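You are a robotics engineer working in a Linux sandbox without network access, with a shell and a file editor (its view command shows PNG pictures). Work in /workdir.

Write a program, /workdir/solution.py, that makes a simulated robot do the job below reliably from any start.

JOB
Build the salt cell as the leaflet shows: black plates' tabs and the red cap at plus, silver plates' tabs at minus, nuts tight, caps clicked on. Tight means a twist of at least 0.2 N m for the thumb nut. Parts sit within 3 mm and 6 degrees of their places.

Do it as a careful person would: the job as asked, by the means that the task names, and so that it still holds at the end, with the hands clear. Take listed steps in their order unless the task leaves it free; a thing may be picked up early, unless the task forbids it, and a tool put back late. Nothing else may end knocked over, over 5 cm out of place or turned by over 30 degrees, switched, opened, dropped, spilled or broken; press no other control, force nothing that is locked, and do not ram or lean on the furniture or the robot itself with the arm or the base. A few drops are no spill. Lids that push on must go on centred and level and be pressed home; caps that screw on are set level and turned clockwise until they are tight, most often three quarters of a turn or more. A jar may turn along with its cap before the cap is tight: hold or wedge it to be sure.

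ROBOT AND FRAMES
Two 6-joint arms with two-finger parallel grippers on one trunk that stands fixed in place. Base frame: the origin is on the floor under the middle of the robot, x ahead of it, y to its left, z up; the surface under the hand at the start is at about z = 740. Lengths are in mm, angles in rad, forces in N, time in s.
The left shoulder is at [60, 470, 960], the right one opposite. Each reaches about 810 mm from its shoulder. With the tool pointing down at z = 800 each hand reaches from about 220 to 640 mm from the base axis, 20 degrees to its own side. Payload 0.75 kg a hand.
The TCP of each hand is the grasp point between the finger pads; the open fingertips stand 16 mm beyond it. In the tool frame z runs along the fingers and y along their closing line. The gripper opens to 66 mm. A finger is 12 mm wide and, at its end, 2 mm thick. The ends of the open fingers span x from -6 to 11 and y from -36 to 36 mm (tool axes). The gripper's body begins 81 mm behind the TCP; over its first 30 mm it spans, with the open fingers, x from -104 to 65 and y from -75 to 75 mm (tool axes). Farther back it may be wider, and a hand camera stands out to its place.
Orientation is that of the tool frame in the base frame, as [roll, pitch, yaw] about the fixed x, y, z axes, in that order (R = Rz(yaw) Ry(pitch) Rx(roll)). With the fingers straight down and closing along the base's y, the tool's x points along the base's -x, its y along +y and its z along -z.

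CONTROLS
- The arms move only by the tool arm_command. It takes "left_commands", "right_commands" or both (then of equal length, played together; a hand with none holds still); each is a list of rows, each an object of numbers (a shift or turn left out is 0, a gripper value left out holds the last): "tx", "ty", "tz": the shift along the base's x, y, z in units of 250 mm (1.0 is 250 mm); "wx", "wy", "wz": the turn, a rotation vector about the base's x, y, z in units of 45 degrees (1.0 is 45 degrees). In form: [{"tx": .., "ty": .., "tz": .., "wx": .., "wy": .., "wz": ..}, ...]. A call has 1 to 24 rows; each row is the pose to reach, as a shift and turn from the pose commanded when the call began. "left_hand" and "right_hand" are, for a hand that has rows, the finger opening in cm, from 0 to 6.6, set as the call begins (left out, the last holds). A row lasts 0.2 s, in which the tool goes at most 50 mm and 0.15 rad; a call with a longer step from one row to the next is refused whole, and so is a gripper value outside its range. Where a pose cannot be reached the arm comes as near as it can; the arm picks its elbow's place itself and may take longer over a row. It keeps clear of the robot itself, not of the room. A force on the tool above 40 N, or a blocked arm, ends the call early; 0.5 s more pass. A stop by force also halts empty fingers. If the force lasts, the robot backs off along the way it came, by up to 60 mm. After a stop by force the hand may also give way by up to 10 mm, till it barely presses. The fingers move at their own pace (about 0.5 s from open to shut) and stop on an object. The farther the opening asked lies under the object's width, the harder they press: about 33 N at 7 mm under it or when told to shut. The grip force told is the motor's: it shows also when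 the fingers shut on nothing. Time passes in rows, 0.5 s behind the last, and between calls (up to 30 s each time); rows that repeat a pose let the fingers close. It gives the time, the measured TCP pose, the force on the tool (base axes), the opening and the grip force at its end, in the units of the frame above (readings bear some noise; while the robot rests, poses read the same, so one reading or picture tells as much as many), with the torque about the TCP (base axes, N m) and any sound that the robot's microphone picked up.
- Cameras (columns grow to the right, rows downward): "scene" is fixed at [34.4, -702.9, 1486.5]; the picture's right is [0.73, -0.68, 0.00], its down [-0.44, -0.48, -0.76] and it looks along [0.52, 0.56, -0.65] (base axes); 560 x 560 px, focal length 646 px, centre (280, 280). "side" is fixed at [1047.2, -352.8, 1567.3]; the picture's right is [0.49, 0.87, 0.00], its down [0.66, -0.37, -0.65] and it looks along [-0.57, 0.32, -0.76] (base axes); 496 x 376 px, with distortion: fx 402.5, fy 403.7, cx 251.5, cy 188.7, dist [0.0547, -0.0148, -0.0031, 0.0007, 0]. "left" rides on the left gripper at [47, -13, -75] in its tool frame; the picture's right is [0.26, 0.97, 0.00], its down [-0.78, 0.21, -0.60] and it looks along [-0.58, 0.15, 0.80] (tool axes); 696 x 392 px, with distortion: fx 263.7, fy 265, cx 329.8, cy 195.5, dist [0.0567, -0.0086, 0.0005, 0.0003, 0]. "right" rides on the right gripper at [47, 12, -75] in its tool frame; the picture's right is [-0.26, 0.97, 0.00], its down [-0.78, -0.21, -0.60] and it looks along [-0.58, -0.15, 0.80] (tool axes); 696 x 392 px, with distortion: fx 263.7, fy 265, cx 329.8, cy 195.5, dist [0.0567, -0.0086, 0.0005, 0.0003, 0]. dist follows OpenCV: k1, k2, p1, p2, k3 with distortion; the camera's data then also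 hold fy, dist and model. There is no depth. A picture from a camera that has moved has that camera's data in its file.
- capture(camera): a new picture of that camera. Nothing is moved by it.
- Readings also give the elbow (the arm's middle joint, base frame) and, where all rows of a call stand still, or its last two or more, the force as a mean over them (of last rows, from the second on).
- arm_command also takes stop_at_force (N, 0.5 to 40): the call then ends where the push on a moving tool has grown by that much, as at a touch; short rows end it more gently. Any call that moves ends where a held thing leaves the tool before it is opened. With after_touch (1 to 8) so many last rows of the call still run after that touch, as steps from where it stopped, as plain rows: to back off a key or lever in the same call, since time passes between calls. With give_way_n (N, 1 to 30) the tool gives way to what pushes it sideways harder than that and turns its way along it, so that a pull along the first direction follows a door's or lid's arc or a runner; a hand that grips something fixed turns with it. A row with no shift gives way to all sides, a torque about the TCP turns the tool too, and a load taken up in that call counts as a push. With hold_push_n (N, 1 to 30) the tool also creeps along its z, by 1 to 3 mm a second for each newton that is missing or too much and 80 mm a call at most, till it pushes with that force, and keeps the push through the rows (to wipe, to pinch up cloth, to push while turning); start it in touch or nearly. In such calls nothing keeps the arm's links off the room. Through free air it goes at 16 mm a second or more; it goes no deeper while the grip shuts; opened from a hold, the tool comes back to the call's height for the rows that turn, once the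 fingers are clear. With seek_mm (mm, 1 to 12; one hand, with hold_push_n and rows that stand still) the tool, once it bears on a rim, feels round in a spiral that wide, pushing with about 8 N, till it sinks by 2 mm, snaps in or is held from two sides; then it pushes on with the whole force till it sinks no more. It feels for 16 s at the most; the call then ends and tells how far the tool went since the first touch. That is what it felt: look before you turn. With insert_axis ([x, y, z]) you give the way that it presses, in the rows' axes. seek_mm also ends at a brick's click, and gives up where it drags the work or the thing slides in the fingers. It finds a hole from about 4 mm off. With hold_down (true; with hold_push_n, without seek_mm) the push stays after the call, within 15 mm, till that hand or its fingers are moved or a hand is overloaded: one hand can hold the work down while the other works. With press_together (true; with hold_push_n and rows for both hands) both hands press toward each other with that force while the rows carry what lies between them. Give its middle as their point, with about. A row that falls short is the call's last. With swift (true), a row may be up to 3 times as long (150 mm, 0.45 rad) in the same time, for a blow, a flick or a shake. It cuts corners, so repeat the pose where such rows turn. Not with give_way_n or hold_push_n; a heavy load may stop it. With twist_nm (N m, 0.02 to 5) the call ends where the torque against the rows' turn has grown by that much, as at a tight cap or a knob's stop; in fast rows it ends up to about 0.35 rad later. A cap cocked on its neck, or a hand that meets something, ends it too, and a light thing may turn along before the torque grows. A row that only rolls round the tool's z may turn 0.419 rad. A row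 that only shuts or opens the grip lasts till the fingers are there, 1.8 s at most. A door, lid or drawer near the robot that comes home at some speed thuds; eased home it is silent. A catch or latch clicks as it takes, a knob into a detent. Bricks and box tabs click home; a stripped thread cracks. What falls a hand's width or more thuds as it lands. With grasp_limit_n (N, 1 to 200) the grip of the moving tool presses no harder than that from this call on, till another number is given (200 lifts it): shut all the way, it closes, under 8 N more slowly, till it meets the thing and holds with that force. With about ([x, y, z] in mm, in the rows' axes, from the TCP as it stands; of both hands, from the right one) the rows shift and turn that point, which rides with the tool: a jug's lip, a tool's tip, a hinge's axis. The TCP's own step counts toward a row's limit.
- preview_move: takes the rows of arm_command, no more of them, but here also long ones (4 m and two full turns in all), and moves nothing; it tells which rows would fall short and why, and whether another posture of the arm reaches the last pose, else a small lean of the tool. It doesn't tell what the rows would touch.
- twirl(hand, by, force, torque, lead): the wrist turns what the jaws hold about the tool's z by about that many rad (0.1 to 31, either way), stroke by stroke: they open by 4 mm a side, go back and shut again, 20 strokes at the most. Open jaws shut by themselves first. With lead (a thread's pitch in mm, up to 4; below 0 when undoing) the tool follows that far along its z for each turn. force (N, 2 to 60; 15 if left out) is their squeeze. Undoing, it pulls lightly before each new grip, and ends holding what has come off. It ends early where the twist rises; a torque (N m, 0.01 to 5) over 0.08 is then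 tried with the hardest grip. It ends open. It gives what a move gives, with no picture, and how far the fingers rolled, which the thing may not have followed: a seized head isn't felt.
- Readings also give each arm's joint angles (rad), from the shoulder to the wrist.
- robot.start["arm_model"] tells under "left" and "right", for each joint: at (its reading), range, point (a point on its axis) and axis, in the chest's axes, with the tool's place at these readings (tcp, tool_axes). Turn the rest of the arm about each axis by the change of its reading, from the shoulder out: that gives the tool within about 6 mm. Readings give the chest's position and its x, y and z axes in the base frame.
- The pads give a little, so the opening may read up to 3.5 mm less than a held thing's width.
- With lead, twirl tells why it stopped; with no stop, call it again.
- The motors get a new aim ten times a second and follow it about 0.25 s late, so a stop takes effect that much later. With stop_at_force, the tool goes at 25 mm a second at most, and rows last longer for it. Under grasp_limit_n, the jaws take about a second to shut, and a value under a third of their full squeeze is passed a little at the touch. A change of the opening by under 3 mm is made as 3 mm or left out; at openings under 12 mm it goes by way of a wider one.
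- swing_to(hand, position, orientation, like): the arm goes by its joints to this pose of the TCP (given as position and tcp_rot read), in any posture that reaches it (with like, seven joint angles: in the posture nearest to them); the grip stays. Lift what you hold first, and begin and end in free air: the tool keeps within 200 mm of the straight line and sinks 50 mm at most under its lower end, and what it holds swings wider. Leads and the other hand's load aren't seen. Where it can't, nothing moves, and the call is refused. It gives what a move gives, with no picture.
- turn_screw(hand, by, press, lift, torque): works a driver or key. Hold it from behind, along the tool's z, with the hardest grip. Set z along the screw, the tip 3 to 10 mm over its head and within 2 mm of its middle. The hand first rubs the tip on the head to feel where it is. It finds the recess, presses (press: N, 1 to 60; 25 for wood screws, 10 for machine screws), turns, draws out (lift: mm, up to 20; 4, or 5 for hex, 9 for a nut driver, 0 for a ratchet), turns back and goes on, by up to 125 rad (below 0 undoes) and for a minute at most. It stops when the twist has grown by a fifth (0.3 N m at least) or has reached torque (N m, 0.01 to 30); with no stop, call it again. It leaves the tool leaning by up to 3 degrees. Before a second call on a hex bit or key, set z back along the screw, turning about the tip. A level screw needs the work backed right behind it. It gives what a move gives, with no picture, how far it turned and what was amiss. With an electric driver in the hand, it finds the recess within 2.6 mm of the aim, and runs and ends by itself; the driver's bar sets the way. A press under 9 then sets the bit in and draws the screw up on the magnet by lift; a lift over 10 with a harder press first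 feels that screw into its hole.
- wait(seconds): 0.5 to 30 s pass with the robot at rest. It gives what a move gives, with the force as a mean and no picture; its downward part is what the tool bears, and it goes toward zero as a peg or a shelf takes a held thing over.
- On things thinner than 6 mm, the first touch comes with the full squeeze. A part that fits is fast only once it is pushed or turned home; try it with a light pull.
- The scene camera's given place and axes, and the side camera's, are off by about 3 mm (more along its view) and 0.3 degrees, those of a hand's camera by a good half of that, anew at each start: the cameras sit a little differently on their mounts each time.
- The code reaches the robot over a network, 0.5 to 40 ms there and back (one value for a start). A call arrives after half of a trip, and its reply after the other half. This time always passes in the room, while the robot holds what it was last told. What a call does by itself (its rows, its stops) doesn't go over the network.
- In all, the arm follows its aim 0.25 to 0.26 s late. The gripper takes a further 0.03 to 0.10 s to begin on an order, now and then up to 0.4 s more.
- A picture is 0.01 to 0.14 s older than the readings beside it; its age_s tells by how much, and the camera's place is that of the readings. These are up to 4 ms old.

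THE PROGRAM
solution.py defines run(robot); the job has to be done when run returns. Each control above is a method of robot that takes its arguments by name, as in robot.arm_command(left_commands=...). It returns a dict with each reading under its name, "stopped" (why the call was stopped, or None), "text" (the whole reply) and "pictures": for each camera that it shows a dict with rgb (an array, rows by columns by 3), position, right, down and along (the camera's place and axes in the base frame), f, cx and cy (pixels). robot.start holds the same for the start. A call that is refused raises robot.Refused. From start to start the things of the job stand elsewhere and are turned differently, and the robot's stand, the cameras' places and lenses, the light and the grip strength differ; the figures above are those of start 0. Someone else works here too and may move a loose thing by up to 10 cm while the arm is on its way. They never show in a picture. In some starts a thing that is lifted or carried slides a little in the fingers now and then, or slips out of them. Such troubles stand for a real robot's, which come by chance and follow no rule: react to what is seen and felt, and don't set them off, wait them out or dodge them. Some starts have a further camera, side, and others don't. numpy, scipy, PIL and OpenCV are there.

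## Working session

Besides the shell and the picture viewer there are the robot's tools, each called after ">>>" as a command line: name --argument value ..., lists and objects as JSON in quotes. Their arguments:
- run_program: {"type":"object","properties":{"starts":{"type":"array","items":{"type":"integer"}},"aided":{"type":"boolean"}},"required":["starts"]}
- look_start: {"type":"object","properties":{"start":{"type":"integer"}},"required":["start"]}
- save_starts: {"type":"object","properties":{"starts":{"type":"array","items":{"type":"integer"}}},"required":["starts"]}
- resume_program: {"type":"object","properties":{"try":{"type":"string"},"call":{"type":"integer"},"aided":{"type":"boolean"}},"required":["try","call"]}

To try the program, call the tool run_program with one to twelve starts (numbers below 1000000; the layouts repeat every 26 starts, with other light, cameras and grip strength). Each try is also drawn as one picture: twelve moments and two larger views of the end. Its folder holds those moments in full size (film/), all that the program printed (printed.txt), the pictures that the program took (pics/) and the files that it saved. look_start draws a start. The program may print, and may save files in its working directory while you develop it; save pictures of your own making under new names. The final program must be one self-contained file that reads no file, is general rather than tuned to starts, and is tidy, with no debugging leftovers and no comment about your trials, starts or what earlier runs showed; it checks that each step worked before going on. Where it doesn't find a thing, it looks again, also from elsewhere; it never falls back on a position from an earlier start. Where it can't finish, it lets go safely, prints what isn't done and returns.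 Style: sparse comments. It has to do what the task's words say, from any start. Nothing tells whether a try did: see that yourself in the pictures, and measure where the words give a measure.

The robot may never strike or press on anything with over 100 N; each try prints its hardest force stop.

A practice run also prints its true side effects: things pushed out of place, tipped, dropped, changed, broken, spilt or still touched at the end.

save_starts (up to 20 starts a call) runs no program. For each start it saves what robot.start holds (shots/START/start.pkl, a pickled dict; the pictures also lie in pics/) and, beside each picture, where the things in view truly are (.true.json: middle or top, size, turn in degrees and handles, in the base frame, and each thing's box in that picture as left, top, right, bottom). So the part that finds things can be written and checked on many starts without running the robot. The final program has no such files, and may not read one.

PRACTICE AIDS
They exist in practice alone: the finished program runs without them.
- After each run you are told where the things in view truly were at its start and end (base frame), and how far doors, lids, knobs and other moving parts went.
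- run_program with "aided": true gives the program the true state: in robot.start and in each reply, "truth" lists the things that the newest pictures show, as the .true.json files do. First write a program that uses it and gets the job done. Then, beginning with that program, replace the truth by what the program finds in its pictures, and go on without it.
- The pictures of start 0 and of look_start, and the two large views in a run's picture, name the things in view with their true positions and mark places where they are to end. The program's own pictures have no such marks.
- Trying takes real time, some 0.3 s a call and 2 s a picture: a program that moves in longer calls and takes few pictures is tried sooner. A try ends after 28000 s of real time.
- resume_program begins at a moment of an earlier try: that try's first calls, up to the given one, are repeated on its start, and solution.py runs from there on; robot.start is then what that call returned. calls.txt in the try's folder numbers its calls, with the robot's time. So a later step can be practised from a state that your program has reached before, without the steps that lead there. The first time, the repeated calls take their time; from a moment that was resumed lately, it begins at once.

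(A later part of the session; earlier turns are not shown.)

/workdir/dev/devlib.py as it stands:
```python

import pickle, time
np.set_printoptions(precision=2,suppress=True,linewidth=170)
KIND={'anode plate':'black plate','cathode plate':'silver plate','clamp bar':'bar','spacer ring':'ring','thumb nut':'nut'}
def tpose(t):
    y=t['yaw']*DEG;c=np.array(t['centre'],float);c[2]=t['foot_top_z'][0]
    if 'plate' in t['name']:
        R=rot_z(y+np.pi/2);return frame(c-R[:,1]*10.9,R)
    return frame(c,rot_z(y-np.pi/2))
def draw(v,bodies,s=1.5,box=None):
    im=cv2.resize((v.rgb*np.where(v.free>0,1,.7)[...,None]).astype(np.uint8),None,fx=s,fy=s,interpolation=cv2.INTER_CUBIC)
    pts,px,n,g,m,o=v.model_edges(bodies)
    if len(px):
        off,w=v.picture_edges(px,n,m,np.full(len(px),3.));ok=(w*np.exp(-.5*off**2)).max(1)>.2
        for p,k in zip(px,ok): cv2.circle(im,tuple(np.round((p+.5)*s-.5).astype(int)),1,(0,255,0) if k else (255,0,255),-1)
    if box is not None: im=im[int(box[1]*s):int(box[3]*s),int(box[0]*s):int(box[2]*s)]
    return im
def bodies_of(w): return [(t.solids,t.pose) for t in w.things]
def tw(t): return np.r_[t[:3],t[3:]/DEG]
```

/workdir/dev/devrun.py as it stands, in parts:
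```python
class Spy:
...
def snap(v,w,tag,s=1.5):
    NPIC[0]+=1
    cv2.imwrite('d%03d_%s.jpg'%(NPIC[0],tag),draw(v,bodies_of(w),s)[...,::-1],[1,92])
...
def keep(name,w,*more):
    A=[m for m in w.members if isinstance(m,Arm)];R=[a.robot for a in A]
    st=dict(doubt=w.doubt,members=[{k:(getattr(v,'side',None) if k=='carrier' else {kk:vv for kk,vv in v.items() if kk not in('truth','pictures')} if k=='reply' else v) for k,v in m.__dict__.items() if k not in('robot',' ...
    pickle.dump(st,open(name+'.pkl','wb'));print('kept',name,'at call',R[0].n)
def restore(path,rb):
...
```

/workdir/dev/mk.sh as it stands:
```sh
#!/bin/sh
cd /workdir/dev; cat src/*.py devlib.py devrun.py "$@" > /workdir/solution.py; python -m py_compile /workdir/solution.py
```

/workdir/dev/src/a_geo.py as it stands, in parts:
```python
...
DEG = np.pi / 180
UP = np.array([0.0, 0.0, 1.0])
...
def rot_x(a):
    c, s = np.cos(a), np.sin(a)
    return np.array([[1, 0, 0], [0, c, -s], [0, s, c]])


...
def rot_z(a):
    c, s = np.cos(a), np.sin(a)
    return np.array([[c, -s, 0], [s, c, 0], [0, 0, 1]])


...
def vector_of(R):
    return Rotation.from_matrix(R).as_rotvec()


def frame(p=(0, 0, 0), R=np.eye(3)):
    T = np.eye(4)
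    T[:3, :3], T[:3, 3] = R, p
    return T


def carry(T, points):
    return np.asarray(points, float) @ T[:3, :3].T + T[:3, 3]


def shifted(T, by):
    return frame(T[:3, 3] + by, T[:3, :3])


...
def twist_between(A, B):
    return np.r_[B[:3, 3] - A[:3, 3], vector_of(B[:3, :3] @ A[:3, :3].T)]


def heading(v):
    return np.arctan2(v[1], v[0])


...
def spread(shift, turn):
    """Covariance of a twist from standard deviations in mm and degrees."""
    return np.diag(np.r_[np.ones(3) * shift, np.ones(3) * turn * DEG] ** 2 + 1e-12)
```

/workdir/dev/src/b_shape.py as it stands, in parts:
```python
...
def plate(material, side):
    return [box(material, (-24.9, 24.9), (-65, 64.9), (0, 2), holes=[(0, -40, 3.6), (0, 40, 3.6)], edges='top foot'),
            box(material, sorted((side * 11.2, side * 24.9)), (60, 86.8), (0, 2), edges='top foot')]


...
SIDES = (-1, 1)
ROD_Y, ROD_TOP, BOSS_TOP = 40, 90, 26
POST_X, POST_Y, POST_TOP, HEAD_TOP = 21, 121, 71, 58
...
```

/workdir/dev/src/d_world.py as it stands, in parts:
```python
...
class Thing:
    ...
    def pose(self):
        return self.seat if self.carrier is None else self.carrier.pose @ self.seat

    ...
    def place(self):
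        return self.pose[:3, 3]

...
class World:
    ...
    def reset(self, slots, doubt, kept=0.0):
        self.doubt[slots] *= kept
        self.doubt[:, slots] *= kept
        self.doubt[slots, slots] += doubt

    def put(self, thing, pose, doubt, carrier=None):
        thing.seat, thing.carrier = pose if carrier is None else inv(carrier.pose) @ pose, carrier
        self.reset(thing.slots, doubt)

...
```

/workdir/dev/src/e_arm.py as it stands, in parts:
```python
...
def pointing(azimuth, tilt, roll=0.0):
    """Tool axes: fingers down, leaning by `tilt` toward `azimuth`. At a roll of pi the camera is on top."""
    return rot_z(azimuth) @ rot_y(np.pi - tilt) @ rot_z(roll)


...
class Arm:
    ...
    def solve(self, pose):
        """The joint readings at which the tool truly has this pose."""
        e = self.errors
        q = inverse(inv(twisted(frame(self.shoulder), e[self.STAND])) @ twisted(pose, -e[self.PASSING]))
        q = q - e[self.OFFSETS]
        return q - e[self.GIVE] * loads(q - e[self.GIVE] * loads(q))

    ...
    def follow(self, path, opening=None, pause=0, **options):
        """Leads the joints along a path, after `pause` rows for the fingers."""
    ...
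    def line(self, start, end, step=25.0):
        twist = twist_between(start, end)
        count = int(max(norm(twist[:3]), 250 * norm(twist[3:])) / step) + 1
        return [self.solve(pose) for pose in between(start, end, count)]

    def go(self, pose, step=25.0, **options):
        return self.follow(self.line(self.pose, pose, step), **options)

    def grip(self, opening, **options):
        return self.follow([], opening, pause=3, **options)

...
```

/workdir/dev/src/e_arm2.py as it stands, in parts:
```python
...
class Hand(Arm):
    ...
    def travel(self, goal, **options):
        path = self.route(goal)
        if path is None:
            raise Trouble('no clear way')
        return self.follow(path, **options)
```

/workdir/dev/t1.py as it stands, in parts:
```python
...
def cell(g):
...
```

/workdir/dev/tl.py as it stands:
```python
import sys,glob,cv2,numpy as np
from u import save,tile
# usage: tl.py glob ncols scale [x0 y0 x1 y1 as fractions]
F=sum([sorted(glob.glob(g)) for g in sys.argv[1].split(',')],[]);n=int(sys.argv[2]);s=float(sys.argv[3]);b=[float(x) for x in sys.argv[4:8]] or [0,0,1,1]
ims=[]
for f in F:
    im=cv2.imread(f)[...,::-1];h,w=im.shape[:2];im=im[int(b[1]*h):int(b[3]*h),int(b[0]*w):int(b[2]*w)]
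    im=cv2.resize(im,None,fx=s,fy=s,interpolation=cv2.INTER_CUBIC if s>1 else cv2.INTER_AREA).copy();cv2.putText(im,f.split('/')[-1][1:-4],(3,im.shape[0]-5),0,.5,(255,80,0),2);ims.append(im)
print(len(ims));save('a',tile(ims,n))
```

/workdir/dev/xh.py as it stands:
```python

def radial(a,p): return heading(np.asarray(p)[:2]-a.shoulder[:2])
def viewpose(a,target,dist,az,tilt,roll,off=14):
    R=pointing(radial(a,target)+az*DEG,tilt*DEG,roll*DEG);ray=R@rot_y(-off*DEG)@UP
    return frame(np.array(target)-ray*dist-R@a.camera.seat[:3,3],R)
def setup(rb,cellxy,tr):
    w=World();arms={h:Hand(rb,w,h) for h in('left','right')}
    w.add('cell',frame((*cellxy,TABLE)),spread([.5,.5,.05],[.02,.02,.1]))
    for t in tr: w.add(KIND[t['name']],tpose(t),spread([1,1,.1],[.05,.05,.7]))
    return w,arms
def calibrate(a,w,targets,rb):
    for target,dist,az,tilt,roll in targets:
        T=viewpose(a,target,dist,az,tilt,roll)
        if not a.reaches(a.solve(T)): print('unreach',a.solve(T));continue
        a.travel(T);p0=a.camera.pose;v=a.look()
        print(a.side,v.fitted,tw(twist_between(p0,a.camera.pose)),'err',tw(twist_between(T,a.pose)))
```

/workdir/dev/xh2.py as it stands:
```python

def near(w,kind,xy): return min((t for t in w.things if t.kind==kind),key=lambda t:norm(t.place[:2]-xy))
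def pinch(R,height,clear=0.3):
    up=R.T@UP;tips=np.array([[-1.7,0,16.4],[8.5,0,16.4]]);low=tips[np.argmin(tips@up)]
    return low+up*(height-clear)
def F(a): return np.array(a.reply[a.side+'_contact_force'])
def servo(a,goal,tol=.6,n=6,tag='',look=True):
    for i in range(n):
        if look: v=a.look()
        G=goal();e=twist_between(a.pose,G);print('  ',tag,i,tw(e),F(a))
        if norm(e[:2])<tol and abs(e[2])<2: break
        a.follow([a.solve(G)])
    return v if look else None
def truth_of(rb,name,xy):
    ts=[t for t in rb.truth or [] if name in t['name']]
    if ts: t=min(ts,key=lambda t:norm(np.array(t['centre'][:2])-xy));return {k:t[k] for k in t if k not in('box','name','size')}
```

View /workdir/v/a.png

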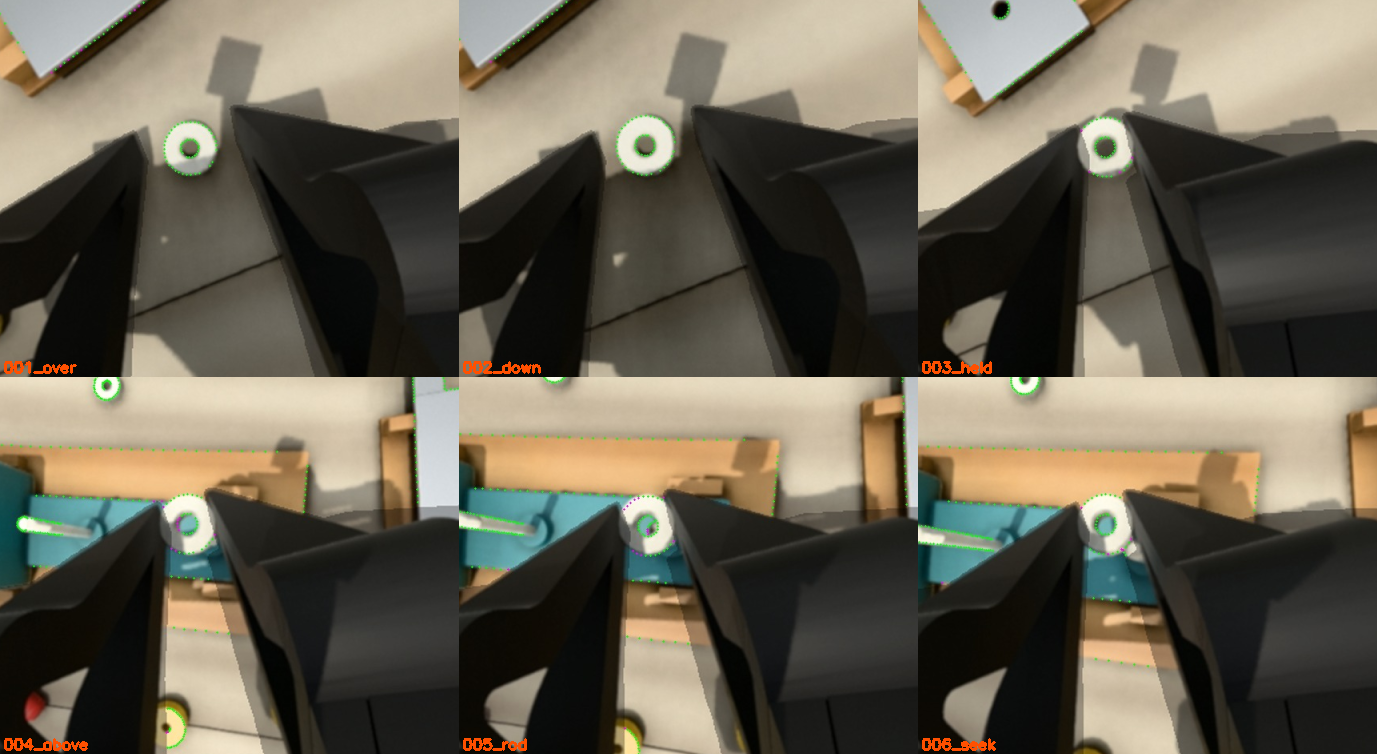

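```bash
cd /workdir/dev; head -3 ../runs/012_start0/calls.txt; tail -4 ../runs/012_start0/calls.txt
cat > x5.py <<'E'
def run(robot):
    rb=Spy(robot);w,arms=restore('/workdir/runs/012_start0/ring.pkl',rb);a=arms['right'];cell=w.things[0];ring=a.load
    rod=lambda:carry(cell.pose,(0,-ROD_Y,ROD_TOP))
    R2=pointing(radial(a,rod())-18*DEG,36*DEG,np.pi);rad=rot_z(radial(a,rod()))
    H=lambda h:frame(rod()+UP*h-R2@ring.seat[:3,3],R2)
    def off(): return (ring.place-rod())@rad
    def look():
        w.reset(ring.slots,spread(.2,.2),1.0);return a.look()
    for i in range(30):
        a.follow([a.solve(H(14)),a.solve(H(9)),a.solve(H(5)),a.solve(H(2))]);o1=off()
        a.follow([a.solve(H(-1)),a.solve(H(-4)),a.solve(H(-7))]);o2=off();f=F(a)@rad
        v=look();print(i,o1,o2,off(),f,vector_of(ring.pose[:3,:3]@rot_z(-heading(ring.pose[:3,0])))/DEG)
        if i%5==0: snap(v,w,'poke')
E
./mk.sh xh.py xh2.py x5.py
```

```text
1 5.2 s arm_command
2 10.6 s arm_command
3 12.5 s arm_command
50 92.5 s capture
51 93.7 s arm_command
52 103.2 s arm_command
53 103.2 s capture
```

>>> resume_program --try "012_start0" --call 51

```text
start 0: the program ran to its end; ended at 197 s after 90 calls; force stops 0; side effects: sc spacer1 is still touched; picture: runs/013_start0/film.png
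truly, at the start (base frame, mm): anode plate middle [658.0, 278.0, 755.0], turned 163.0 degrees; spacer ring middle [442.0, 304.0, 744.0], turned -94.0 degrees; spacer ring middle [468.0, -301.0, 744.0], turned 27.0 degrees; cathode plate middle [588.0, -279.0, 755.0], turned -172.0 degrees; spacer ring middle [323.0, -66.0, 744.0], turned 165.0 degrees; spacer ring middle [652.0, -59.0, 744.0], turned 40.0 degrees; anode plate middle [634.0, 201.0, 755.0], turned 163.0 degrees; spacer ring middle [562.0, 433.0, 744.0], turned 125.0 degrees; spacer ring middle [362.0, -323.0, 744.0], turned 5.0 degrees; cathode plate middle [599.0, -358.0, 755.0], turned -172.0 degrees; spacer ring middle [463.0, 146.0, 744.0], turned -97.0 degrees; spacer ring middle [359.0, -393.0, 744.0], turned 49.0 degrees; anode plate middle [611.0, 125.0, 755.0], turned 163.0 degrees; clamp bar middle [600.0, -439.0, 758.0], turned 8.0 degrees; thumb nut middle [425.0, -116.0, 747.0], turned -53.0 degrees; thumb nut middle [445.0, -197.0, 747.0], turned 143.0 degrees
truly, at the end (base frame, mm): anode plate middle [658.0, 278.0, 755.0], turned 163.0 degrees; spacer ring middle [442.0, 304.0, 744.0], turned -94.0 degrees; spacer ring middle [551.0, -139.0, 822.0], turned 61.0 degrees; cathode plate middle [588.0, -279.0, 755.0], turned -172.0 degrees; spacer ring middle [323.0, -66.0, 744.0], turned 165.0 degrees; spacer ring middle [652.0, -59.0, 744.0], turned 40.0 degrees; anode plate middle [634.0, 201.0, 755.0], turned 163.0 degrees; spacer ring middle [562.0, 433.0, 744.0], turned 125.0 degrees; spacer ring middle [362.0, -323.0, 744.0], turned 5.0 degrees; cathode plate middle [599.0, -358.0, 755.0], turned -172.0 degrees; spacer ring middle [463.0, 146.0, 744.0], turned -97.0 degrees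; spacer ring middle [359.0, -393.0, 744.0], turned 49.0 degrees; anode plate middle [611.0, 125.0, 755.0], turned 163.0 degrees; clamp bar middle [600.0, -439.0, 758.0], turned 8.0 degrees; thumb nut middle [425.0, -116.0, 747.0], turned -53.0 degrees; thumb nut middle [445.0, -197.0, 747.0], turned 143.0 degrees
 -9.65] [ 0.    0.1  -9.66] [-2.83  0.1   5.4 ] [ 4.18 -1.17 -0.05]
6 [2.02 4.57 0.78] [3.52 2.5  0.56] [3.67 2.25 0.52] [ 2.01  2.62 12.  ] [ 4.93 -1.93 -0.04]
7 [-0.54  0.03 -2.45] [ 1.22  1.16 -7.61] [ 1.08  0.96 -7.89] [3.8  0.45 5.5 ] [ 4.28 -1.4  -0.04]
8 [-0.38  0.45 -2.54] [ 1.3   0.47 -8.58] [ 1.16  0.63 -8.59] [4.99 0.25 5.7 ] [ 4.71 -1.59 -0.05]
9 [-0.24  0.59 -1.75] [  0.36   0.97 -10.1 ] [  0.42   1.03 -10.26] [-3.11 -1.4   4.  ] [ 4.73 -1.49 -0.05]
10 [ 1.7   1.13 -0.31] [ 3.07 -0.35 -0.8 ] [ 2.28 -0.02 -0.51] [-3.69  0.43 12.2 ] [ 5.27 -2.7  -0.02]
11 [1.41 0.8  2.07] [ 0.96  0.72 -8.78] [ 1.03  0.42 -8.93] [0.64 1.13 5.2 ] [ 5.31 -2.12 -0.05]
12 [ 0.72 -0.17  0.14] [ 1.25 -0.05 -8.85] [ 1.18  0.11 -8.67] [ 4.58 -0.19  4.8 ] [ 5.67 -1.96 -0.07]
13 [ 0.29  0.86 -1.55] [ 3.54 -0.7   0.24] [ 2.67 -0.35  0.22] [-7.38  0.51 14.4 ] [ 5.99 -3.06 -0.03]
14 [-0.94  0.83  0.09] [ 0.23  0.88 -9.37] [ 0.37  0.74 -9.44] [-3.61 -1.06  4.9 ] [ 6.01 -2.22 -0.07]
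15 [-0.13  1.   -1.44] [ 0.28  1.16 -9.24] [ 0.39  0.89 -9.03] [ 1.39 -0.09  5.8 ] [ 6.07 -2.25 -0.07]
16 [1.02 2.34 1.13] [ 3.72 -0.52 -0.1 ] [2.77 0.24 0.25] [-0.52  2.28 13.6 ] [ 6.66 -3.06 -0.05]
17 [1.04 0.5  0.26] [  0.16   0.9  -10.57] [  0.35   0.72 -10.46] [-6.29  0.5   5.2 ] [ 6.07 -1.99 -0.08]
18 [1.21 2.84 1.01] [ 2.61 -0.37 -0.25] [ 2.16 -0.15  0.12] [-3.74  1.07 13.8 ] [ 6.56 -2.79 -0.06]
19 [0.57 1.31 0.28] [ 2.51 -1.01 -0.23] [ 1.94 -0.8  -0.09] [-9.4   0.91 15.4 ] [ 6.58 -2.87 -0.06]
20 [3.67 0.95 0.89] [4.45 0.61 0.88] [4.64 0.53 1.24] [ 6.43 -0.12 12.9 ] [ 6.46 -2.91 -0.05]
21 [0.7  0.56 0.73] [ 0.34  0.51 -8.13] [ 0.17  0.1  -7.94] [ 1.36 -0.31  6.  ] [ 5.78 -1.56 -0.08]
22 [0.62 0.63 0.66] [ 2.04 -0.47 -0.09] [ 1.66 -0.25  0.31] [-0.36  0.   14.1 ] [ 6.2  -2.12 -0.08]
23 [0.43 0.7  0.26] [ 0.18  0.13 -9.04] [ 0.06 -0.05 -8.94] [1.2  0.52 6.8 ] [ 5.86 -1.51 -0.09]
24 [-1.54  0.84 -1.02] [ -0.58   0.33 -10.23] [ -0.46   0.21 -10.1 ] [-7.68 -0.13  5.8 ] [ 5.87 -1.1  -0.1 ]
25 [ 0.17  0.53 -0.77] [-0.03 -0.05 -8.29] [-0.21 -0.   -7.83] [3.72 0.15 6.  ] [ 6.09 -1.31 -0.1 ]
26 [-0.89  1.28  1.67] [ -0.24  -0.2  -10.5 ] [ -0.27  -0.38 -10.32] [-2.21  1.37  5.4 ] [ 6.21 -1.19 -0.11]
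27 [0.28 0.51 1.64] [ 1.7  -0.53  0.97] [ 1.33 -0.18  1.32] [-7.94 -1.76 14.4 ] [ 6.54 -1.87 -0.1 ]
28 [0.94 0.11 1.17] [ -0.21  -0.23 -10.79] [ -0.27  -0.15 -10.67] [2.28 0.52 5.  ] [ 5.94 -0.97 -0.11]
29 [-0.55  0.81 -0.61] [ -0.35  -0.14 -10.01] [-0.37 -0.39 -9.93] [-1.21  1.78  6.8 ] [ 6.12 -0.68 -0.13]
```

```bash
cd /workdir/dev; head -7 ../runs/013_start0/printed.txt; python tl.py '../runs/013_start0/d0*.jpg' 3 2 .39 .3 .6 .55
```

```text
0 [1.07 1.94 2.11] [ 0.08  0.34 -8.53] [ 0.24  0.28 -8.75] [0.95 1.05 5.5 ] [ 2.61 -0.26 -0.02]
1 [-0.14  2.26 -0.14] [  0.09   0.7  -10.83] [ -0.01   0.62 -10.65] [-2.63  0.21  5.3 ] [ 2.95 -0.52 -0.03]
2 [ 0.03 -1.15 -0.02] [ 0.5   0.93 -8.71] [ 0.65  0.78 -8.8 ] [2.59 1.51 6.1 ] [ 3.32 -0.77 -0.03]
3 [-0.25  1.36  0.62] [-0.19  1.57 -9.18] [ 0.04  1.34 -9.51] [-0.17  0.11  6.  ] [ 3.63 -0.8  -0.04]
4 [ 0.59  1.75 -0.39] [ 1.4  -0.68 -8.77] [ 1.04 -0.4  -8.67] [1.28 1.55 5.3 ] [ 3.83 -1.01 -0.04]
5 [-0.59  2.    1.28] [-0.24  0.16 -9.65] [ 0.    0.1  -9.66] [-2.83  0.1   5.4 ] [ 4.18 -1.17 -0.05]
6 [2.02 4.57 0.78] [3.52 2.5  0.56] [3.67 2.25 0.52] [ 2.01  2.62 12.  ] [ 4.93 -1.93 -0.04]
6
```

View /workdir/v/a.png

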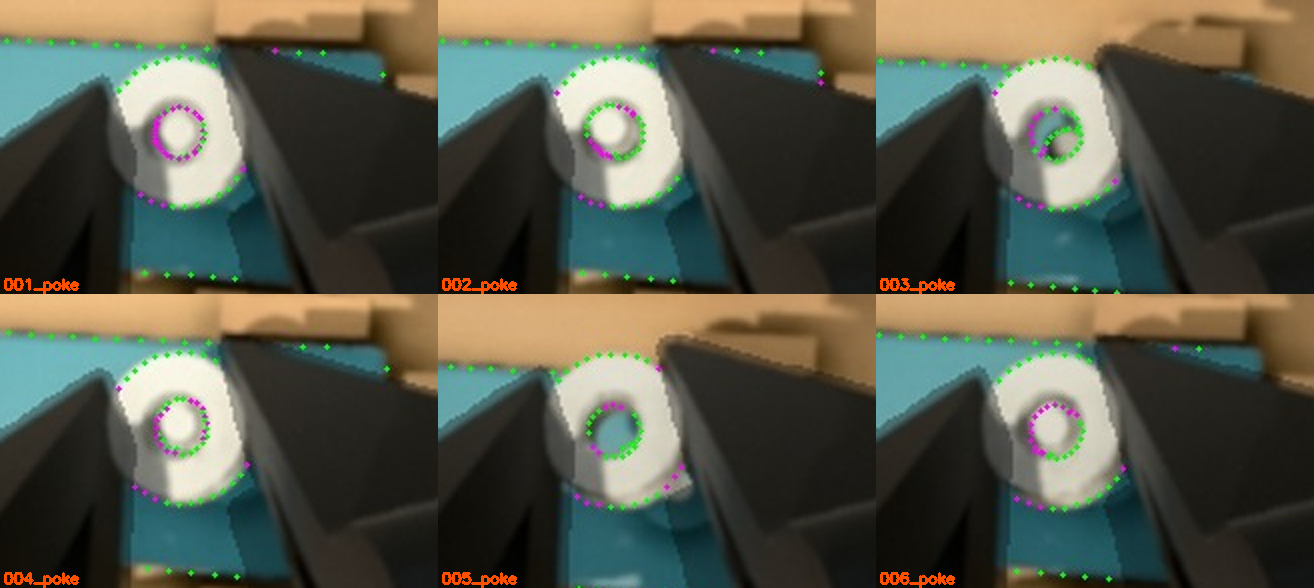

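```bash
cd /workdir/dev; cat > x6.py <<'E'
def run(robot):
    rb=Spy(robot);w,arms=restore('/workdir/runs/007_start0/cal.pkl',rb);a=arms['right'];cell=w.things[0]
    pl=near(w,'silver plate',(588,-279))
    R=pointing(np.pi/2,36*DEG,np.pi);seat=inv(frame(np.array([0,-33,1])-R@pinch(R,4.3),R))
    G=lambda h:shifted(pl.pose@inv(seat),UP*h)
    print(a.solve(G(0)))
    a.travel(G(45),opening=66);a.look();a.go(G(14))
    v=servo(a,lambda:G(14),1.5,3,'over');snap(v,w,'over')
    a.go(G(0),step=5);v=a.look();print('down',tw(twist_between(a.pose,G(0))),F(a));snap(v,w,'down')
    a.grip(0);print(a.opening,a.reply['right_finger_force'],F(a))
    w.put(pl,pl.pose,spread([1,1,1],[1,1,1]),a)
    a.go(shifted(a.pose,UP*30));v=a.look();snap(v,w,'held');print(tw(twist_between(seat,pl.seat)),vector_of(pl.pose[:3,:3])/DEG,pl.match,pl.sought,pl.place,truth_of(rb,'plate',pl.place[:2]))
    H=lambda h,nose=0:cell.pose@frame((0,-40,ROD_TOP+h),rot_x(nose*DEG))@frame((0,40,0))@inv(pl.seat)
    def off(): return carry(inv(cell.pose)@pl.pose,[(0,-40,0),(0,40,0)]).ravel()-[0,-40,90,0,40,90]
    def look():
        w.reset(pl.slots,spread(.2,.2),1.0);return a.look()
    print(a.solve(H(0)),a.solve(H(-64)))
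    a.travel(H(30));v=look();snap(v,w,'above');a.go(H(10,2),step=8);v=look();snap(v,w,'above');print(off(),truth_of(rb,'plate',pl.place[:2]),carry(pl.pose,(0,10.9,1)))
    keep('plate',w)
    for i in range(12):
        a.follow([a.solve(H(h,2)) for h in (16,10,6,3)]);o1=off()
        a.follow([a.solve(H(h,2)) for h in (0,-3,-6)]);o2=off();f=F(a)
        v=look();print(i,o1,o2[:3],off(),f,truth_of(rb,'plate',pl.place[:2])['tilt'])
        if i%5==0: snap(v,w,'poke')
        if i>7 and off()[2]<-4 and off()[5]<-2: break
    a.go(H(-65),step=6);v=look();snap(v,w,'low');print(off(),F(a),truth_of(rb,'plate',pl.place[:2]))
    a.grip(62);a.go(shifted(a.pose,UP*80));v=look();print(truth_of(rb,'plate',pl.place[:2]))
E
./mk.sh xh.py xh2.py x6.py
```

```text
(no output)
```

>>> resume_program --try "007_start0" --call 20 --aided true

```text
start 0: the program ran to its end; ended at 137 s after 55 calls; force stops 0; side effects: none; picture: runs/014_start0/film.png
truly, at the start (base frame, mm): anode plate middle [658.0, 278.0, 755.0], turned 163.0 degrees; spacer ring middle [442.0, 304.0, 744.0], turned -94.0 degrees; spacer ring middle [468.0, -301.0, 744.0], turned 27.0 degrees; cathode plate middle [588.0, -279.0, 755.0], turned -172.0 degrees; spacer ring middle [323.0, -66.0, 744.0], turned 165.0 degrees; spacer ring middle [652.0, -59.0, 744.0], turned 40.0 degrees; anode plate middle [634.0, 201.0, 755.0], turned 163.0 degrees; spacer ring middle [562.0, 433.0, 744.0], turned 125.0 degrees; spacer ring middle [362.0, -323.0, 744.0], turned 5.0 degrees; cathode plate middle [599.0, -358.0, 755.0], turned -172.0 degrees; spacer ring middle [463.0, 146.0, 744.0], turned -97.0 degrees; spacer ring middle [359.0, -393.0, 744.0], turned 49.0 degrees; anode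 plate middle [611.0, 125.0, 755.0], turned 163.0 degrees; clamp bar middle [600.0, -439.0, 758.0], turned 8.0 degrees; thumb nut middle [425.0, -116.0, 747.0], turned -53.0 degrees; thumb nut middle [445.0, -197.0, 747.0], turned 143.0 degrees
truly, at the end (base frame, mm): anode plate middle [658.0, 278.0, 755.0], turned 163.0 degrees; spacer ring middle [442.0, 304.0, 744.0], turned -94.0 degrees; spacer ring middle [468.0, -301.0, 744.0], turned 27.0 degrees; cathode plate middle [550.0, -88.0, 769.0], turned -90.0 degrees; spacer ring middle [323.0, -66.0, 744.0], turned 165.0 degrees; spacer ring middle [652.0, -59.0, 744.0], turned 40.0 degrees; anode plate middle [634.0, 201.0, 755.0], turned 163.0 degrees; spacer ring middle [562.0, 433.0, 744.0], turned 125.0 degrees; spacer ring middle [362.0, -323.0, 744.0], turned 5.0 degrees; cathode plate middle [599.0, -358.0, 755.0], turned -172.0 degrees; spacer ring middle [463.0, 146.0, 744.0], turned -97.0 degrees; spacer ring middle [359.0, -393.0, 744.0], turned 49.0 degrees; anode plate middle [611.0, 125.0, 755.0], turned 163.0 degrees; clamp bar middle [600.0, -439.0, 758.0], turned 8.0 degrees; thumb nut middle [425.0, -116.0, 747.0], turned -53.0 degrees; thumb nut middle [445.0, -197.0, 747.0], turned 143.0 degrees
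[ 0.44  0.63  1.88 -1.45  0.21 -1.56]
   over 0 [ 0.87 -0.21  2.23  0.09 -0.1  -0.11] [-9.  -3.9  7.7]
   over 1 [ 0.97  0.92  2.55  0.2  -0.36 -0.13] [ 0.6 -0.3 -6.5]
   over 2 [ 0.21 -0.94  1.12  0.07  0.08  0.02] [ 0.8 -1.1 -6.7]
down [ 0.42  0.52  4.61  0.03 -0.25 -0.03] [-10.8  -4.1   9.7]
49.3 32.9 [-4.8 -2.8  7.2]
[ 3.07 -0.2  -3.54 -0.24  0.23 -0.31] [  0.15   0.02 -81.82] 0.9733884065029599 75 [ 578.15 -281.01  780.54] {'centre': [589.0, -280.0, 781.0], 'yaw': -172.0, 'tilt': 0, 'foot_top_z': [780.0, 783.0]}
[0.41 0.84 1.13 0.66 1.04 1.57] [0.41 0.96 1.14 0.72 0.95 1.47]
[1.43 0.73 5.87 0.95 0.67 8.85] {'centre': [551.0, -88.0, 836.0], 'yaw': -90.0, 'tilt': 3, 'foot_top_z': [831.0, 840.0]} [550.81 -88.75 838.77]
kept plate at call 20
0 [ 0.39 -0.69 -1.28  0.3  -0.73  1.14] [  1.12   0.5  -10.01] [  1.26   0.77 -10.46   0.72   0.71  -7.6 ] [2.2 0.3 4.6] 3
1 [-1.    0.05 -2.36 -1.41 -0.01  0.68] [-0.39  0.75 -8.86] [-0.23  0.73 -9.11 -0.4   0.69 -6.47] [5.3 1.1 4.7] 3
2 [ 0.72 -1.01 -1.59  0.84 -1.07  1.57] [ 0.46  0.91 -7.92] [ 0.49  0.72 -8.11  0.56  0.67 -5.32] [3.3 0.9 4.8] 3
3 [-1.22 -0.8  -1.1  -1.31 -0.85  1.7 ] [ -1.46   0.64 -10.53] [ -1.29   0.65 -10.66  -1.37   0.61  -8.11] [-0.4 -1.   5.6] 3
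4 [-1.27 -1.74 -4.89 -1.26 -1.77 -2.54] [-0.65 -0.2  -9.88] [ -0.7   -0.37 -10.19  -0.78  -0.41  -7.57] [ 0.3 -0.3  4.9] 3
5 [-0.4   0.6   1.67 -0.47  0.54  4.83] [ 0.71  1.73 -1.34] [ 0.54  2.24 -0.88  0.93  2.17  2.31] [-2.5 -2.5  9.7] 1
6 [-0.27 -0.17  0.51 -0.31 -0.23  3.44] [ -1.54   0.34 -10.52] [ -1.38   0.19 -10.43  -1.12   0.16  -8.27] [-5.  -3.   3.4] 1
7 [ 1.27 -0.5  -0.22  1.41 -0.55  2.7 ] [-1.45 -0.35 -7.64] [-1.41 -0.39 -7.59 -1.34 -0.43 -4.98] [-6.7 -2.8  3.6] 1
8 [-2.67  2.36 -0.37 -2.9   2.31  2.62] [ 0.97  3.14 -0.79] [ 0.89  3.22 -0.65  0.97  3.14  2.89] [6.4 2.3 9.8] 1
9 [-2.44 -2.1  -0.44 -2.39 -2.14  2.12] [-1.6   0.31 -8.98] [-1.4   0.36 -9.19 -1.29  0.31 -6.46] [-5.6 -3.9  3.6] 0
[  0.49   1.29 -62.99   0.23   1.29 -62.2 ] [-22.2 -11.    9.9] {'centre': [550.0, -88.0, 769.0], 'yaw': -90.0, 'tilt': 0, 'foot_top_z': [768.0, 770.0]}
{'centre': [550.0, -88.0, 769.0], 'yaw': -90.0, 'tilt': 0, 'foot_top_z': [768.0, 770.0]}
```

```bash
cd /workdir/dev; python tl.py '../runs/014_start0/d0*.jpg' 3 0.7 .2 0 .85 .9
```

```text
8
```

View /workdir/v/a.png

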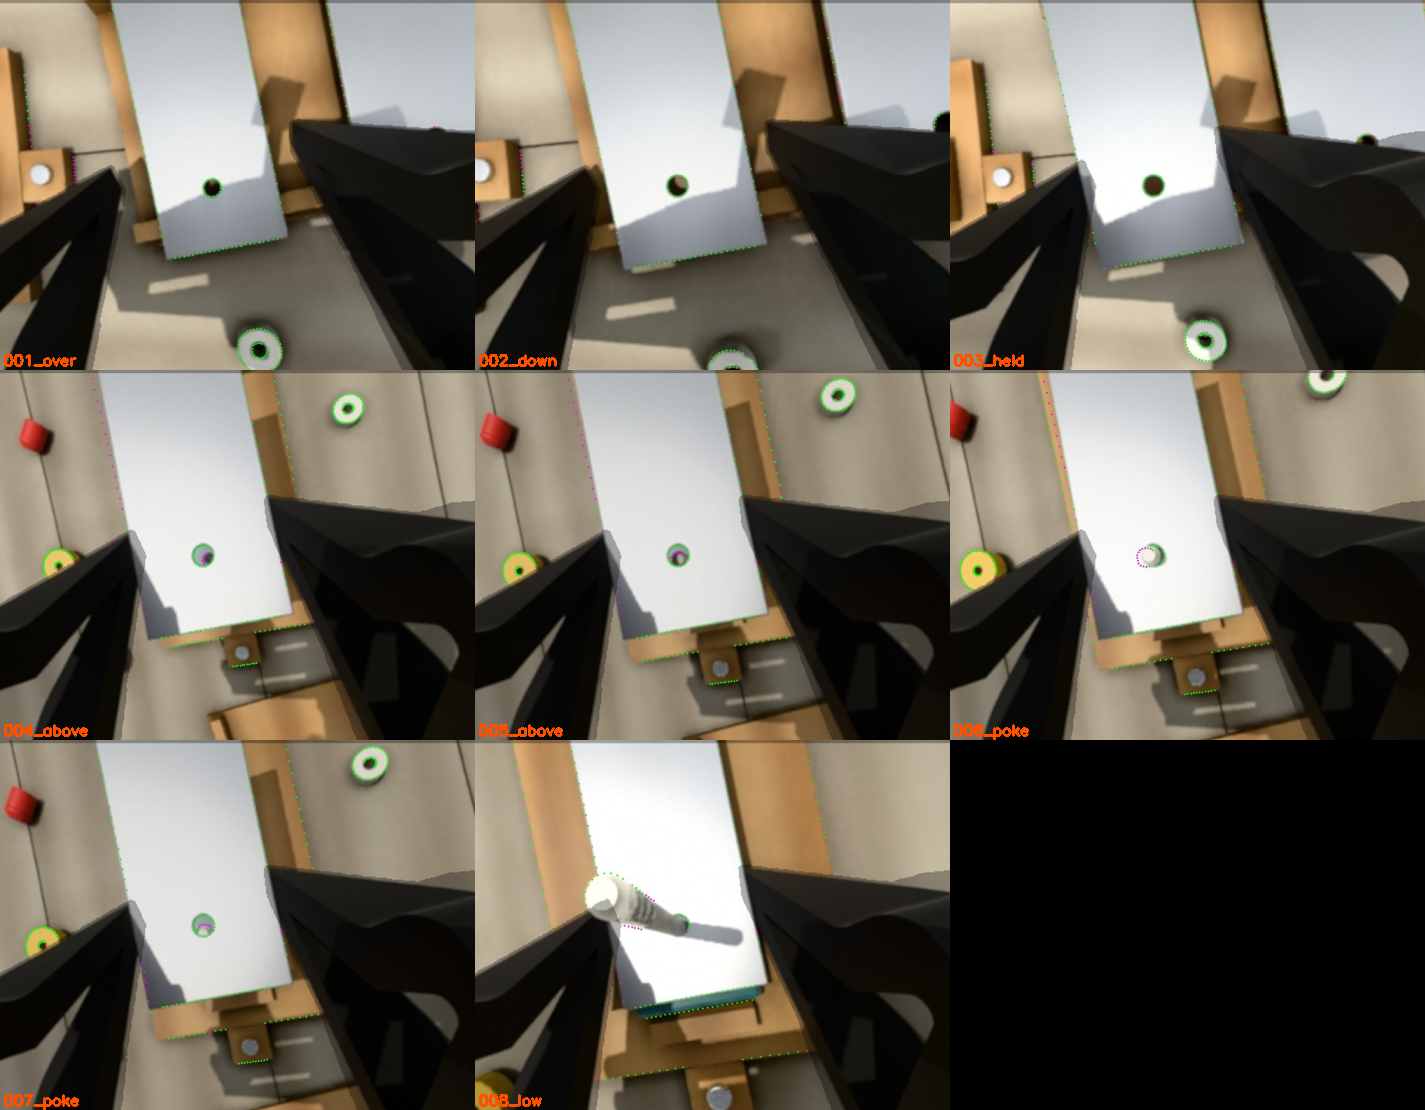

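```bash
cd /workdir/dev; sed -i 's/ROD_Y, ROD_TOP, BOSS_TOP = 40, 90, 26/ROD_Y, ROD_TOP, BOSS_TOP = 40, 90, 28/' src/b_shape.py; cat > x7.py <<'E'
def run(robot):
    rb=Spy(robot);w,arms=restore('/workdir/runs/014_start0/plate.pkl',rb);a=arms['right'];cell=w.things[0];pl=a.load
    def look():
        w.reset(pl.slots,spread(.3,1),1.0);return a.look()
    P=frame((470,-580,740),rot_z(-65*DEG))
    a.go(shifted(a.pose,UP*30));a.travel(shifted(P,UP*30)@inv(pl.seat));look()
    for k,(tilt,gy) in enumerate(((36,-33),(44,-33),(36,-10),(25,-33))):
        a.go(shifted(P,UP*(5 if k==0 else 0))@inv(pl.seat),step=6);print('put',pl.place,F(a))
        a.grip(66);w.put(pl,frame((*pl.place[:2],740),rot_z(heading(pl.pose[:3,0]))),spread([1.5,1.5,.05],[.05,.05,1.5]))
        R=pointing(np.pi/2,tilt*DEG,np.pi);seat=inv(frame(np.array([0,gy,0])-R@pinch(R,0,0),R))
        G=lambda h:shifted(pl.pose@inv(seat),UP*h)
        a.go(G(25));v=a.look();print(a.solve(G(0)),pl.match,truth_of(rb,'plate',pl.place[:2]),carry(pl.pose,(0,10.9,1)))
        a.follow([a.solve(G(h)) for h in (18,12,6,0,-3)]);print('down',tw(twist_between(a.pose,G(0))),F(a))
        a.grip(0);print('grip',a.opening,a.reply['right_finger_force'],F(a),tw(twist_between(a.pose,G(0))))
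        w.put(pl,pl.pose,spread([1,1,1],[3,1,1]),a)
        a.go(shifted(a.pose,UP*40));v=look();snap(v,w,'held');print(a.opening,vector_of(pl.pose[:3,:3])/DEG,pl.match,truth_of(rb,'plate',pl.place[:2]))
        a.go(shifted(a.pose,[-100,60,60]),step=45);a.go(shifted(a.pose,[100,-60,-60]),step=45);v=look();print(a.opening,vector_of(pl.pose[:3,:3])/DEG,pl.match,truth_of(rb,'plate',pl.place[:2]))
        if a.opening<30: break
E
./mk.sh xh.py xh2.py x7.py
```

```text
(no output)
```

>>> resume_program --try "014_start0" --call 40 --aided true

```text
start 0: the program ran to its end; ended at 142 s after 18 calls; force stops 0; side effects: none; picture: runs/015_start0/film.png
truly, at the start (base frame, mm): anode plate middle [658.0, 278.0, 755.0], turned 163.0 degrees; spacer ring middle [442.0, 304.0, 744.0], turned -94.0 degrees; spacer ring middle [468.0, -301.0, 744.0], turned 27.0 degrees; cathode plate middle [588.0, -279.0, 755.0], turned -172.0 degrees; spacer ring middle [323.0, -66.0, 744.0], turned 165.0 degrees; spacer ring middle [652.0, -59.0, 744.0], turned 40.0 degrees; anode plate middle [634.0, 201.0, 755.0], turned 163.0 degrees; spacer ring middle [562.0, 433.0, 744.0], turned 125.0 degrees; spacer ring middle [362.0, -323.0, 744.0], turned 5.0 degrees; cathode plate middle [599.0, -358.0, 755.0], turned -172.0 degrees; spacer ring middle [463.0, 146.0, 744.0], turned -97.0 degrees; spacer ring middle [359.0, -393.0, 744.0], turned 49.0 degrees; anode plate middle [611.0, 125.0, 755.0], turned 163.0 degrees; clamp bar middle [600.0, -439.0, 758.0], turned 8.0 degrees; thumb nut middle [425.0, -116.0, 747.0], turned -53.0 degrees; thumb nut middle [445.0, -197.0, 747.0], turned 143.0 degrees
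truly, at the end (base frame, mm): anode plate middle [658.0, 278.0, 755.0], turned 163.0 degrees; spacer ring middle [442.0, 304.0, 744.0], turned -94.0 degrees; spacer ring middle [468.0, -301.0, 744.0], turned 27.0 degrees; cathode plate middle [583.0, -284.0, 755.0], turned 173.0 degrees; spacer ring middle [323.0, -66.0, 744.0], turned 165.0 degrees; spacer ring middle [652.0, -59.0, 744.0], turned 40.0 degrees; anode plate middle [634.0, 201.0, 755.0], turned 163.0 degrees; spacer ring middle [562.0, 433.0, 744.0], turned 125.0 degrees; spacer ring middle [362.0, -323.0, 744.0], turned 5.0 degrees; cathode plate middle [599.0, -358.0, 755.0], turned -172.0 degrees; spacer ring middle [463.0, 146.0, 744.0], turned -97.0 degrees; anode plate middle [611.0, 125.0, 755.0], turned 163.0 degrees; clamp bar middle [600.0, -439.0, 758.0], turned 8.0 degrees; thumb nut middle [425.0, -116.0, 747.0], turned -53.0 degrees; thumb nut middle [445.0, -197.0, 747.0], turned 143.0 degrees; red terminal cap middle [424.0, -12.0, 748.0], turned 57.0 degrees
put [ 427.68 -583.91  750.66] [ 1.8 -3.3  4.5]
[-0.57  0.85  1.43  0.42  1.38  0.5 ] 0.014104094454750745 {'centre': [599.0, -358.0, 755.0], 'yaw': -172.0, 'tilt': 0, 'foot_top_z': [754.0, 756.0]} [ 433.92 -571.58  741.  ]
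down [ 13.06  19.27 -19.05 -18.97  41.93 -66.84] [-21.4  13.7  20.6]
grip 0.0 25.9 [-13.5   9.4   6.2] [ 13.34  19.35  -9.82 -19.17  42.11 -67.29]
0.0 [ 15.34 -45.33  78.  ] 0.016335529526389333 {'centre': [599.0, -358.0, 755.0], 'yaw': -172.0, 'tilt': 0, 'foot_top_z': [754.0, 756.0]}
   16 right hand out of reach, approached as far as the arm can row 7 (row 7: joint 6 at its end (1 is at the shoulder); short by 2.0 mm and 0.052 rad)
   17 right hand out of reach, approached as far as the arm can row 1 (row 1: joint 6 at its end (1 is at the shoulder); short by 18.0 mm and 0.105 rad)
0.0 [ 21.25 -70.56 113.53] 0.010942257326108007 {'centre': [599.0, -358.0, 755.0], 'yaw': -172.0, 'tilt': 0, 'foot_top_z': [754.0, 756.0]}
```

```bash
cd /workdir/dev; sed -n '18,46p' ../runs/014_start0/calls.txt | tr '\n' ';'; echo; sed -n '36,48p' ../runs/015_start0/calls.txt| tr '\n' ';'; python -c "
import cv2
im=cv2.imread('/workdir/runs/015_start0/film.png');print(im.shape);cv2.imwrite('/workdir/v/a.png',cv2.resize(im,None,fx=.6,fy=.6,interpolation=cv2.INTER_AREA))"
```

```text
18 57.6 s arm_command;19 59.8 s arm_command;20 59.8 s capture;21 65.2 s arm_command;22 70.4 s arm_command;23 70.4 s capture;24 72.0 s arm_command;25 72.1 s capture;26 73.3 s arm_command;27 73.3 s capture;28 74.6 s arm_command;29 74.6 s capture;30 76.3 s arm_command;31 76.3 s capture;32 78.0 s arm_command;33 79.3 s arm_command;34 79.4 s capture;35 85.3 s arm_command;36 90.6 s arm_command;37 94.6 s arm_command;38 94.6 s capture;39 96.1 s arm_command;40 96.1 s capture;41 98.0 s arm_command;42 99.5 s arm_command;43 99.6 s capture;44 101.5 s arm_command;45 103.0 s arm_command;46 103.0 s capture;
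36 88.5 s arm_command;37 92.5 s arm_command;38 92.5 s capture;39 94.0 s arm_command;40 94.0 s capture;41 95.4 s arm_command;42 100.8 s arm_command;43 103.9 s arm_command;44 104.0 s capture;45 109.4 s arm_command;46 114.7 s arm_command;47 120.1 s arm_command;48 121.8 s arm_command;(1000, 1280, 3)
```

View /workdir/v/a.png

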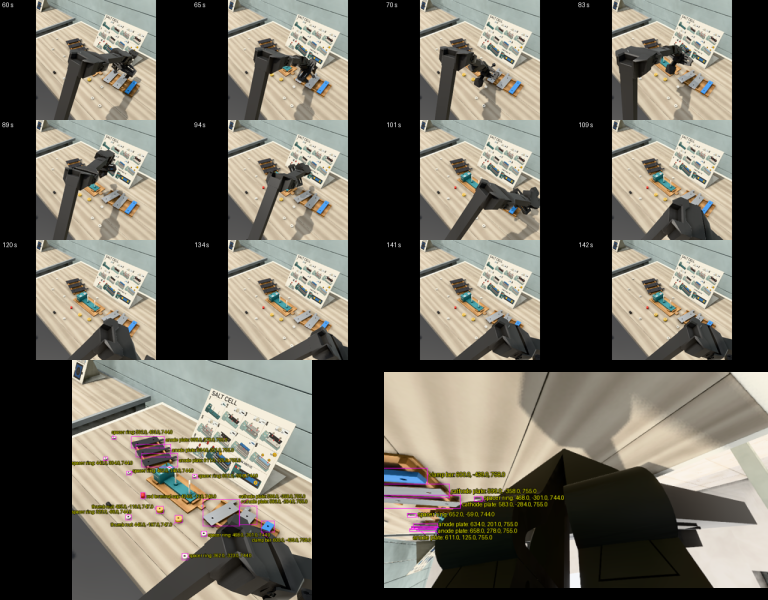

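```bash
cd /workdir/dev; ls ../runs/015_start0/pics ../runs/015_start0/film | head -60 | tr '\n' ' '; sed -n '18,36p' ../runs/015_start0/calls.txt| tr '\n' ';'
```

```text
../runs/015_start0/film: 00_60s.png 01_65s.png 02_70s.png 03_83s.png 04_89s.png 05_94s.png 06_101s.png 07_109s.png 08_120s.png 09_134s.png 10_141s.png 11_142s.png  ../runs/015_start0/pics: 058_right.json 058_right.png 063_right.json 063_right.png 072_right.json 072_right.png 078_right.json 078_right.png 082_right.json 082_right.png 18 57.6 s arm_command;19 59.8 s arm_command;20 59.8 s capture;21 65.2 s arm_command;22 70.4 s arm_command;23 70.4 s capture;24 72.0 s arm_command;25 72.1 s capture;26 73.3 s arm_command;27 73.3 s capture;28 74.6 s arm_command;29 74.6 s capture;30 76.3 s arm_command;31 76.3 s capture;32 78.0 s arm_command;33 79.3 s arm_command;34 79.4 s capture;35 83.2 s arm_command;36 88.5 s arm_command;
```

```bash
cd /workdir/dev; python - <<'E'
s=open('x7.py').read()
s=s.replace('''w,arms=restore('/workdir/runs/014_start0/plate.pkl',rb);a=arms['right'];cell=w.things[0];pl=a.load
''','''w,arms=restore('/workdir/runs/007_start0/cal.pkl',rb);a=arms['right'];cell=w.things[0]
    pl=near(w,'silver plate',(588,-279))
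    R=pointing(np.pi/2,36*DEG,np.pi);seat=inv(frame(np.array([0,-33,1])-R@pinch(R,4.3),R))
    G=lambda h:shifted(pl.pose@inv(seat),UP*h)
    a.travel(G(45),opening=66);a.look();a.go(G(14));a.look();a.go(G(2),step=5);a.grip(0);w.put(pl,pl.pose,spread([1,1,1],[1,1,1]),a)
''')
s=s.replace("P=frame((470,-580,740),rot_z(-65*DEG))","P=frame((620,-600,740),rot_z(-85*DEG))")
s=s.replace("a.go(shifted(a.pose,UP*30));a.travel(shifted(P,UP*30)@inv(pl.seat));look()","a.go(shifted(a.pose,UP*50));look();print(a.line(a.pose,shifted(P,UP*60)@inv(pl.seat))[::3]);a.go(shifted(P,UP*60)@inv(pl.seat));look()")
open('x7.py','w').write(s)
E
./mk.sh xh.py xh2.py x7.py
```

```text
(no output)
```

>>> resume_program --try "007_start0" --call 20 --aided true

```text
start 0: the program crashed; ended at 79 s after 12 calls; force stops 0; side effects: sc plate1 is still touched; picture: runs/016_start0/film.png
truly, at the start (base frame, mm): anode plate middle [658.0, 278.0, 755.0], turned 163.0 degrees; spacer ring middle [442.0, 304.0, 744.0], turned -94.0 degrees; spacer ring middle [468.0, -301.0, 744.0], turned 27.0 degrees; cathode plate middle [588.0, -279.0, 755.0], turned -172.0 degrees; spacer ring middle [323.0, -66.0, 744.0], turned 165.0 degrees; spacer ring middle [652.0, -59.0, 744.0], turned 40.0 degrees; anode plate middle [634.0, 201.0, 755.0], turned 163.0 degrees; spacer ring middle [562.0, 433.0, 744.0], turned 125.0 degrees; spacer ring middle [362.0, -323.0, 744.0], turned 5.0 degrees; cathode plate middle [599.0, -358.0, 755.0], turned -172.0 degrees; spacer ring middle [463.0, 146.0, 744.0], turned -97.0 degrees; spacer ring middle [359.0, -393.0, 744.0], turned 49.0 degrees; anode plate middle [611.0, 125.0, 755.0], turned 163.0 degrees; clamp bar middle [600.0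, -439.0, 758.0], turned 8.0 degrees; thumb nut middle [425.0, -116.0, 747.0], turned -53.0 degrees; thumb nut middle [445.0, -197.0, 747.0], turned 143.0 degrees
truly, at the end (base frame, mm): anode plate middle [658.0, 278.0, 755.0], turned 163.0 degrees; spacer ring middle [442.0, 304.0, 744.0], turned -94.0 degrees; spacer ring middle [468.0, -301.0, 744.0], turned 27.0 degrees; cathode plate middle [602.0, -400.0, 797.0], turned -174.0 degrees; spacer ring middle [323.0, -66.0, 744.0], turned 165.0 degrees; spacer ring middle [652.0, -59.0, 744.0], turned 40.0 degrees; anode plate middle [634.0, 201.0, 755.0], turned 163.0 degrees; spacer ring middle [562.0, 433.0, 744.0], turned 125.0 degrees; spacer ring middle [362.0, -323.0, 744.0], turned 5.0 degrees; cathode plate middle [599.0, -358.0, 755.0], turned -172.0 degrees; spacer ring middle [463.0, 146.0, 744.0], turned -97.0 degrees; spacer ring middle [359.0, -393.0, 744.0], turned 49.0 degrees; anode plate middle [611.0, 125.0, 755.0], turned 163.0 degrees; clamp bar middle [600.0, -439.0, 758.0], turned 8.0 degrees; thumb nut middle [425.0, -116.0, 747.0], turned -53.0 degrees; thumb nut middle [445.0, -197.0, 747.0], turned 143.0 degrees
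[array([ 0.38,  0.5 ,  1.92, -0.9 ,  0.2 , -2.16]), array([ 0.19,  0.48,  1.96, -0.4 ,  0.11, -2.8 ]), array([0.  , 0.48, 1.95, 0.69, 0.14, 2.26]), array([-0.18,  0.51,  1.88,  0.88,  0.25,  1.94]), array([-0.34,  0.58,  1.75,  0.84,  0.38,  1.88])]
   10 right hand out of reach, approached as far as the arm can row 7 (row 7: joint 6 at its end (1 is at the shoulder); short by 28.0 mm and 0.052 rad)
Traceback (most recent call last):
  File "solution.py", line 973, in run
    a.go(shifted(P,UP*(5 if k==0 else 0))@inv(pl.seat),step=6);print('put',pl.place,F(a))
    ~~~~^^^^^^^^^^^^^^^^^^^^^^^^^^^^^^^^^^^^^^^^^^^^^^^^^^^^^^
  File "solution.py", line 701, in go
    return self.follow(self.line(self.pose, pose, step), **options)
           ~~~~~~~~~~~^^^^^^^^^^^^^^^^^^^^^^^^^^^^^^^^^^^^^^^^^^^^^
  File "solution.py", line 679, in follow
    stopped = self.send(aims + aims[-1:], opening, options)
  File "solution.py", line 663, in send
    self.reply = self.robot.arm_command(**{self.side + '_commands': commands}, **options)
                 ~~~~~~~~~~~~~~~~~~~~~~^^^^^^^^^^^^^^^^^^^^^^^^^^^^^^^^^^^^^^^^^^^^^^^^^^
  File "solution.py", line 897, in arm_command
    r=s.rb.arm_command(**k);s.n+=1;s.last=r
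Refused: row 1 steps farther than a row can; nothing moved
```

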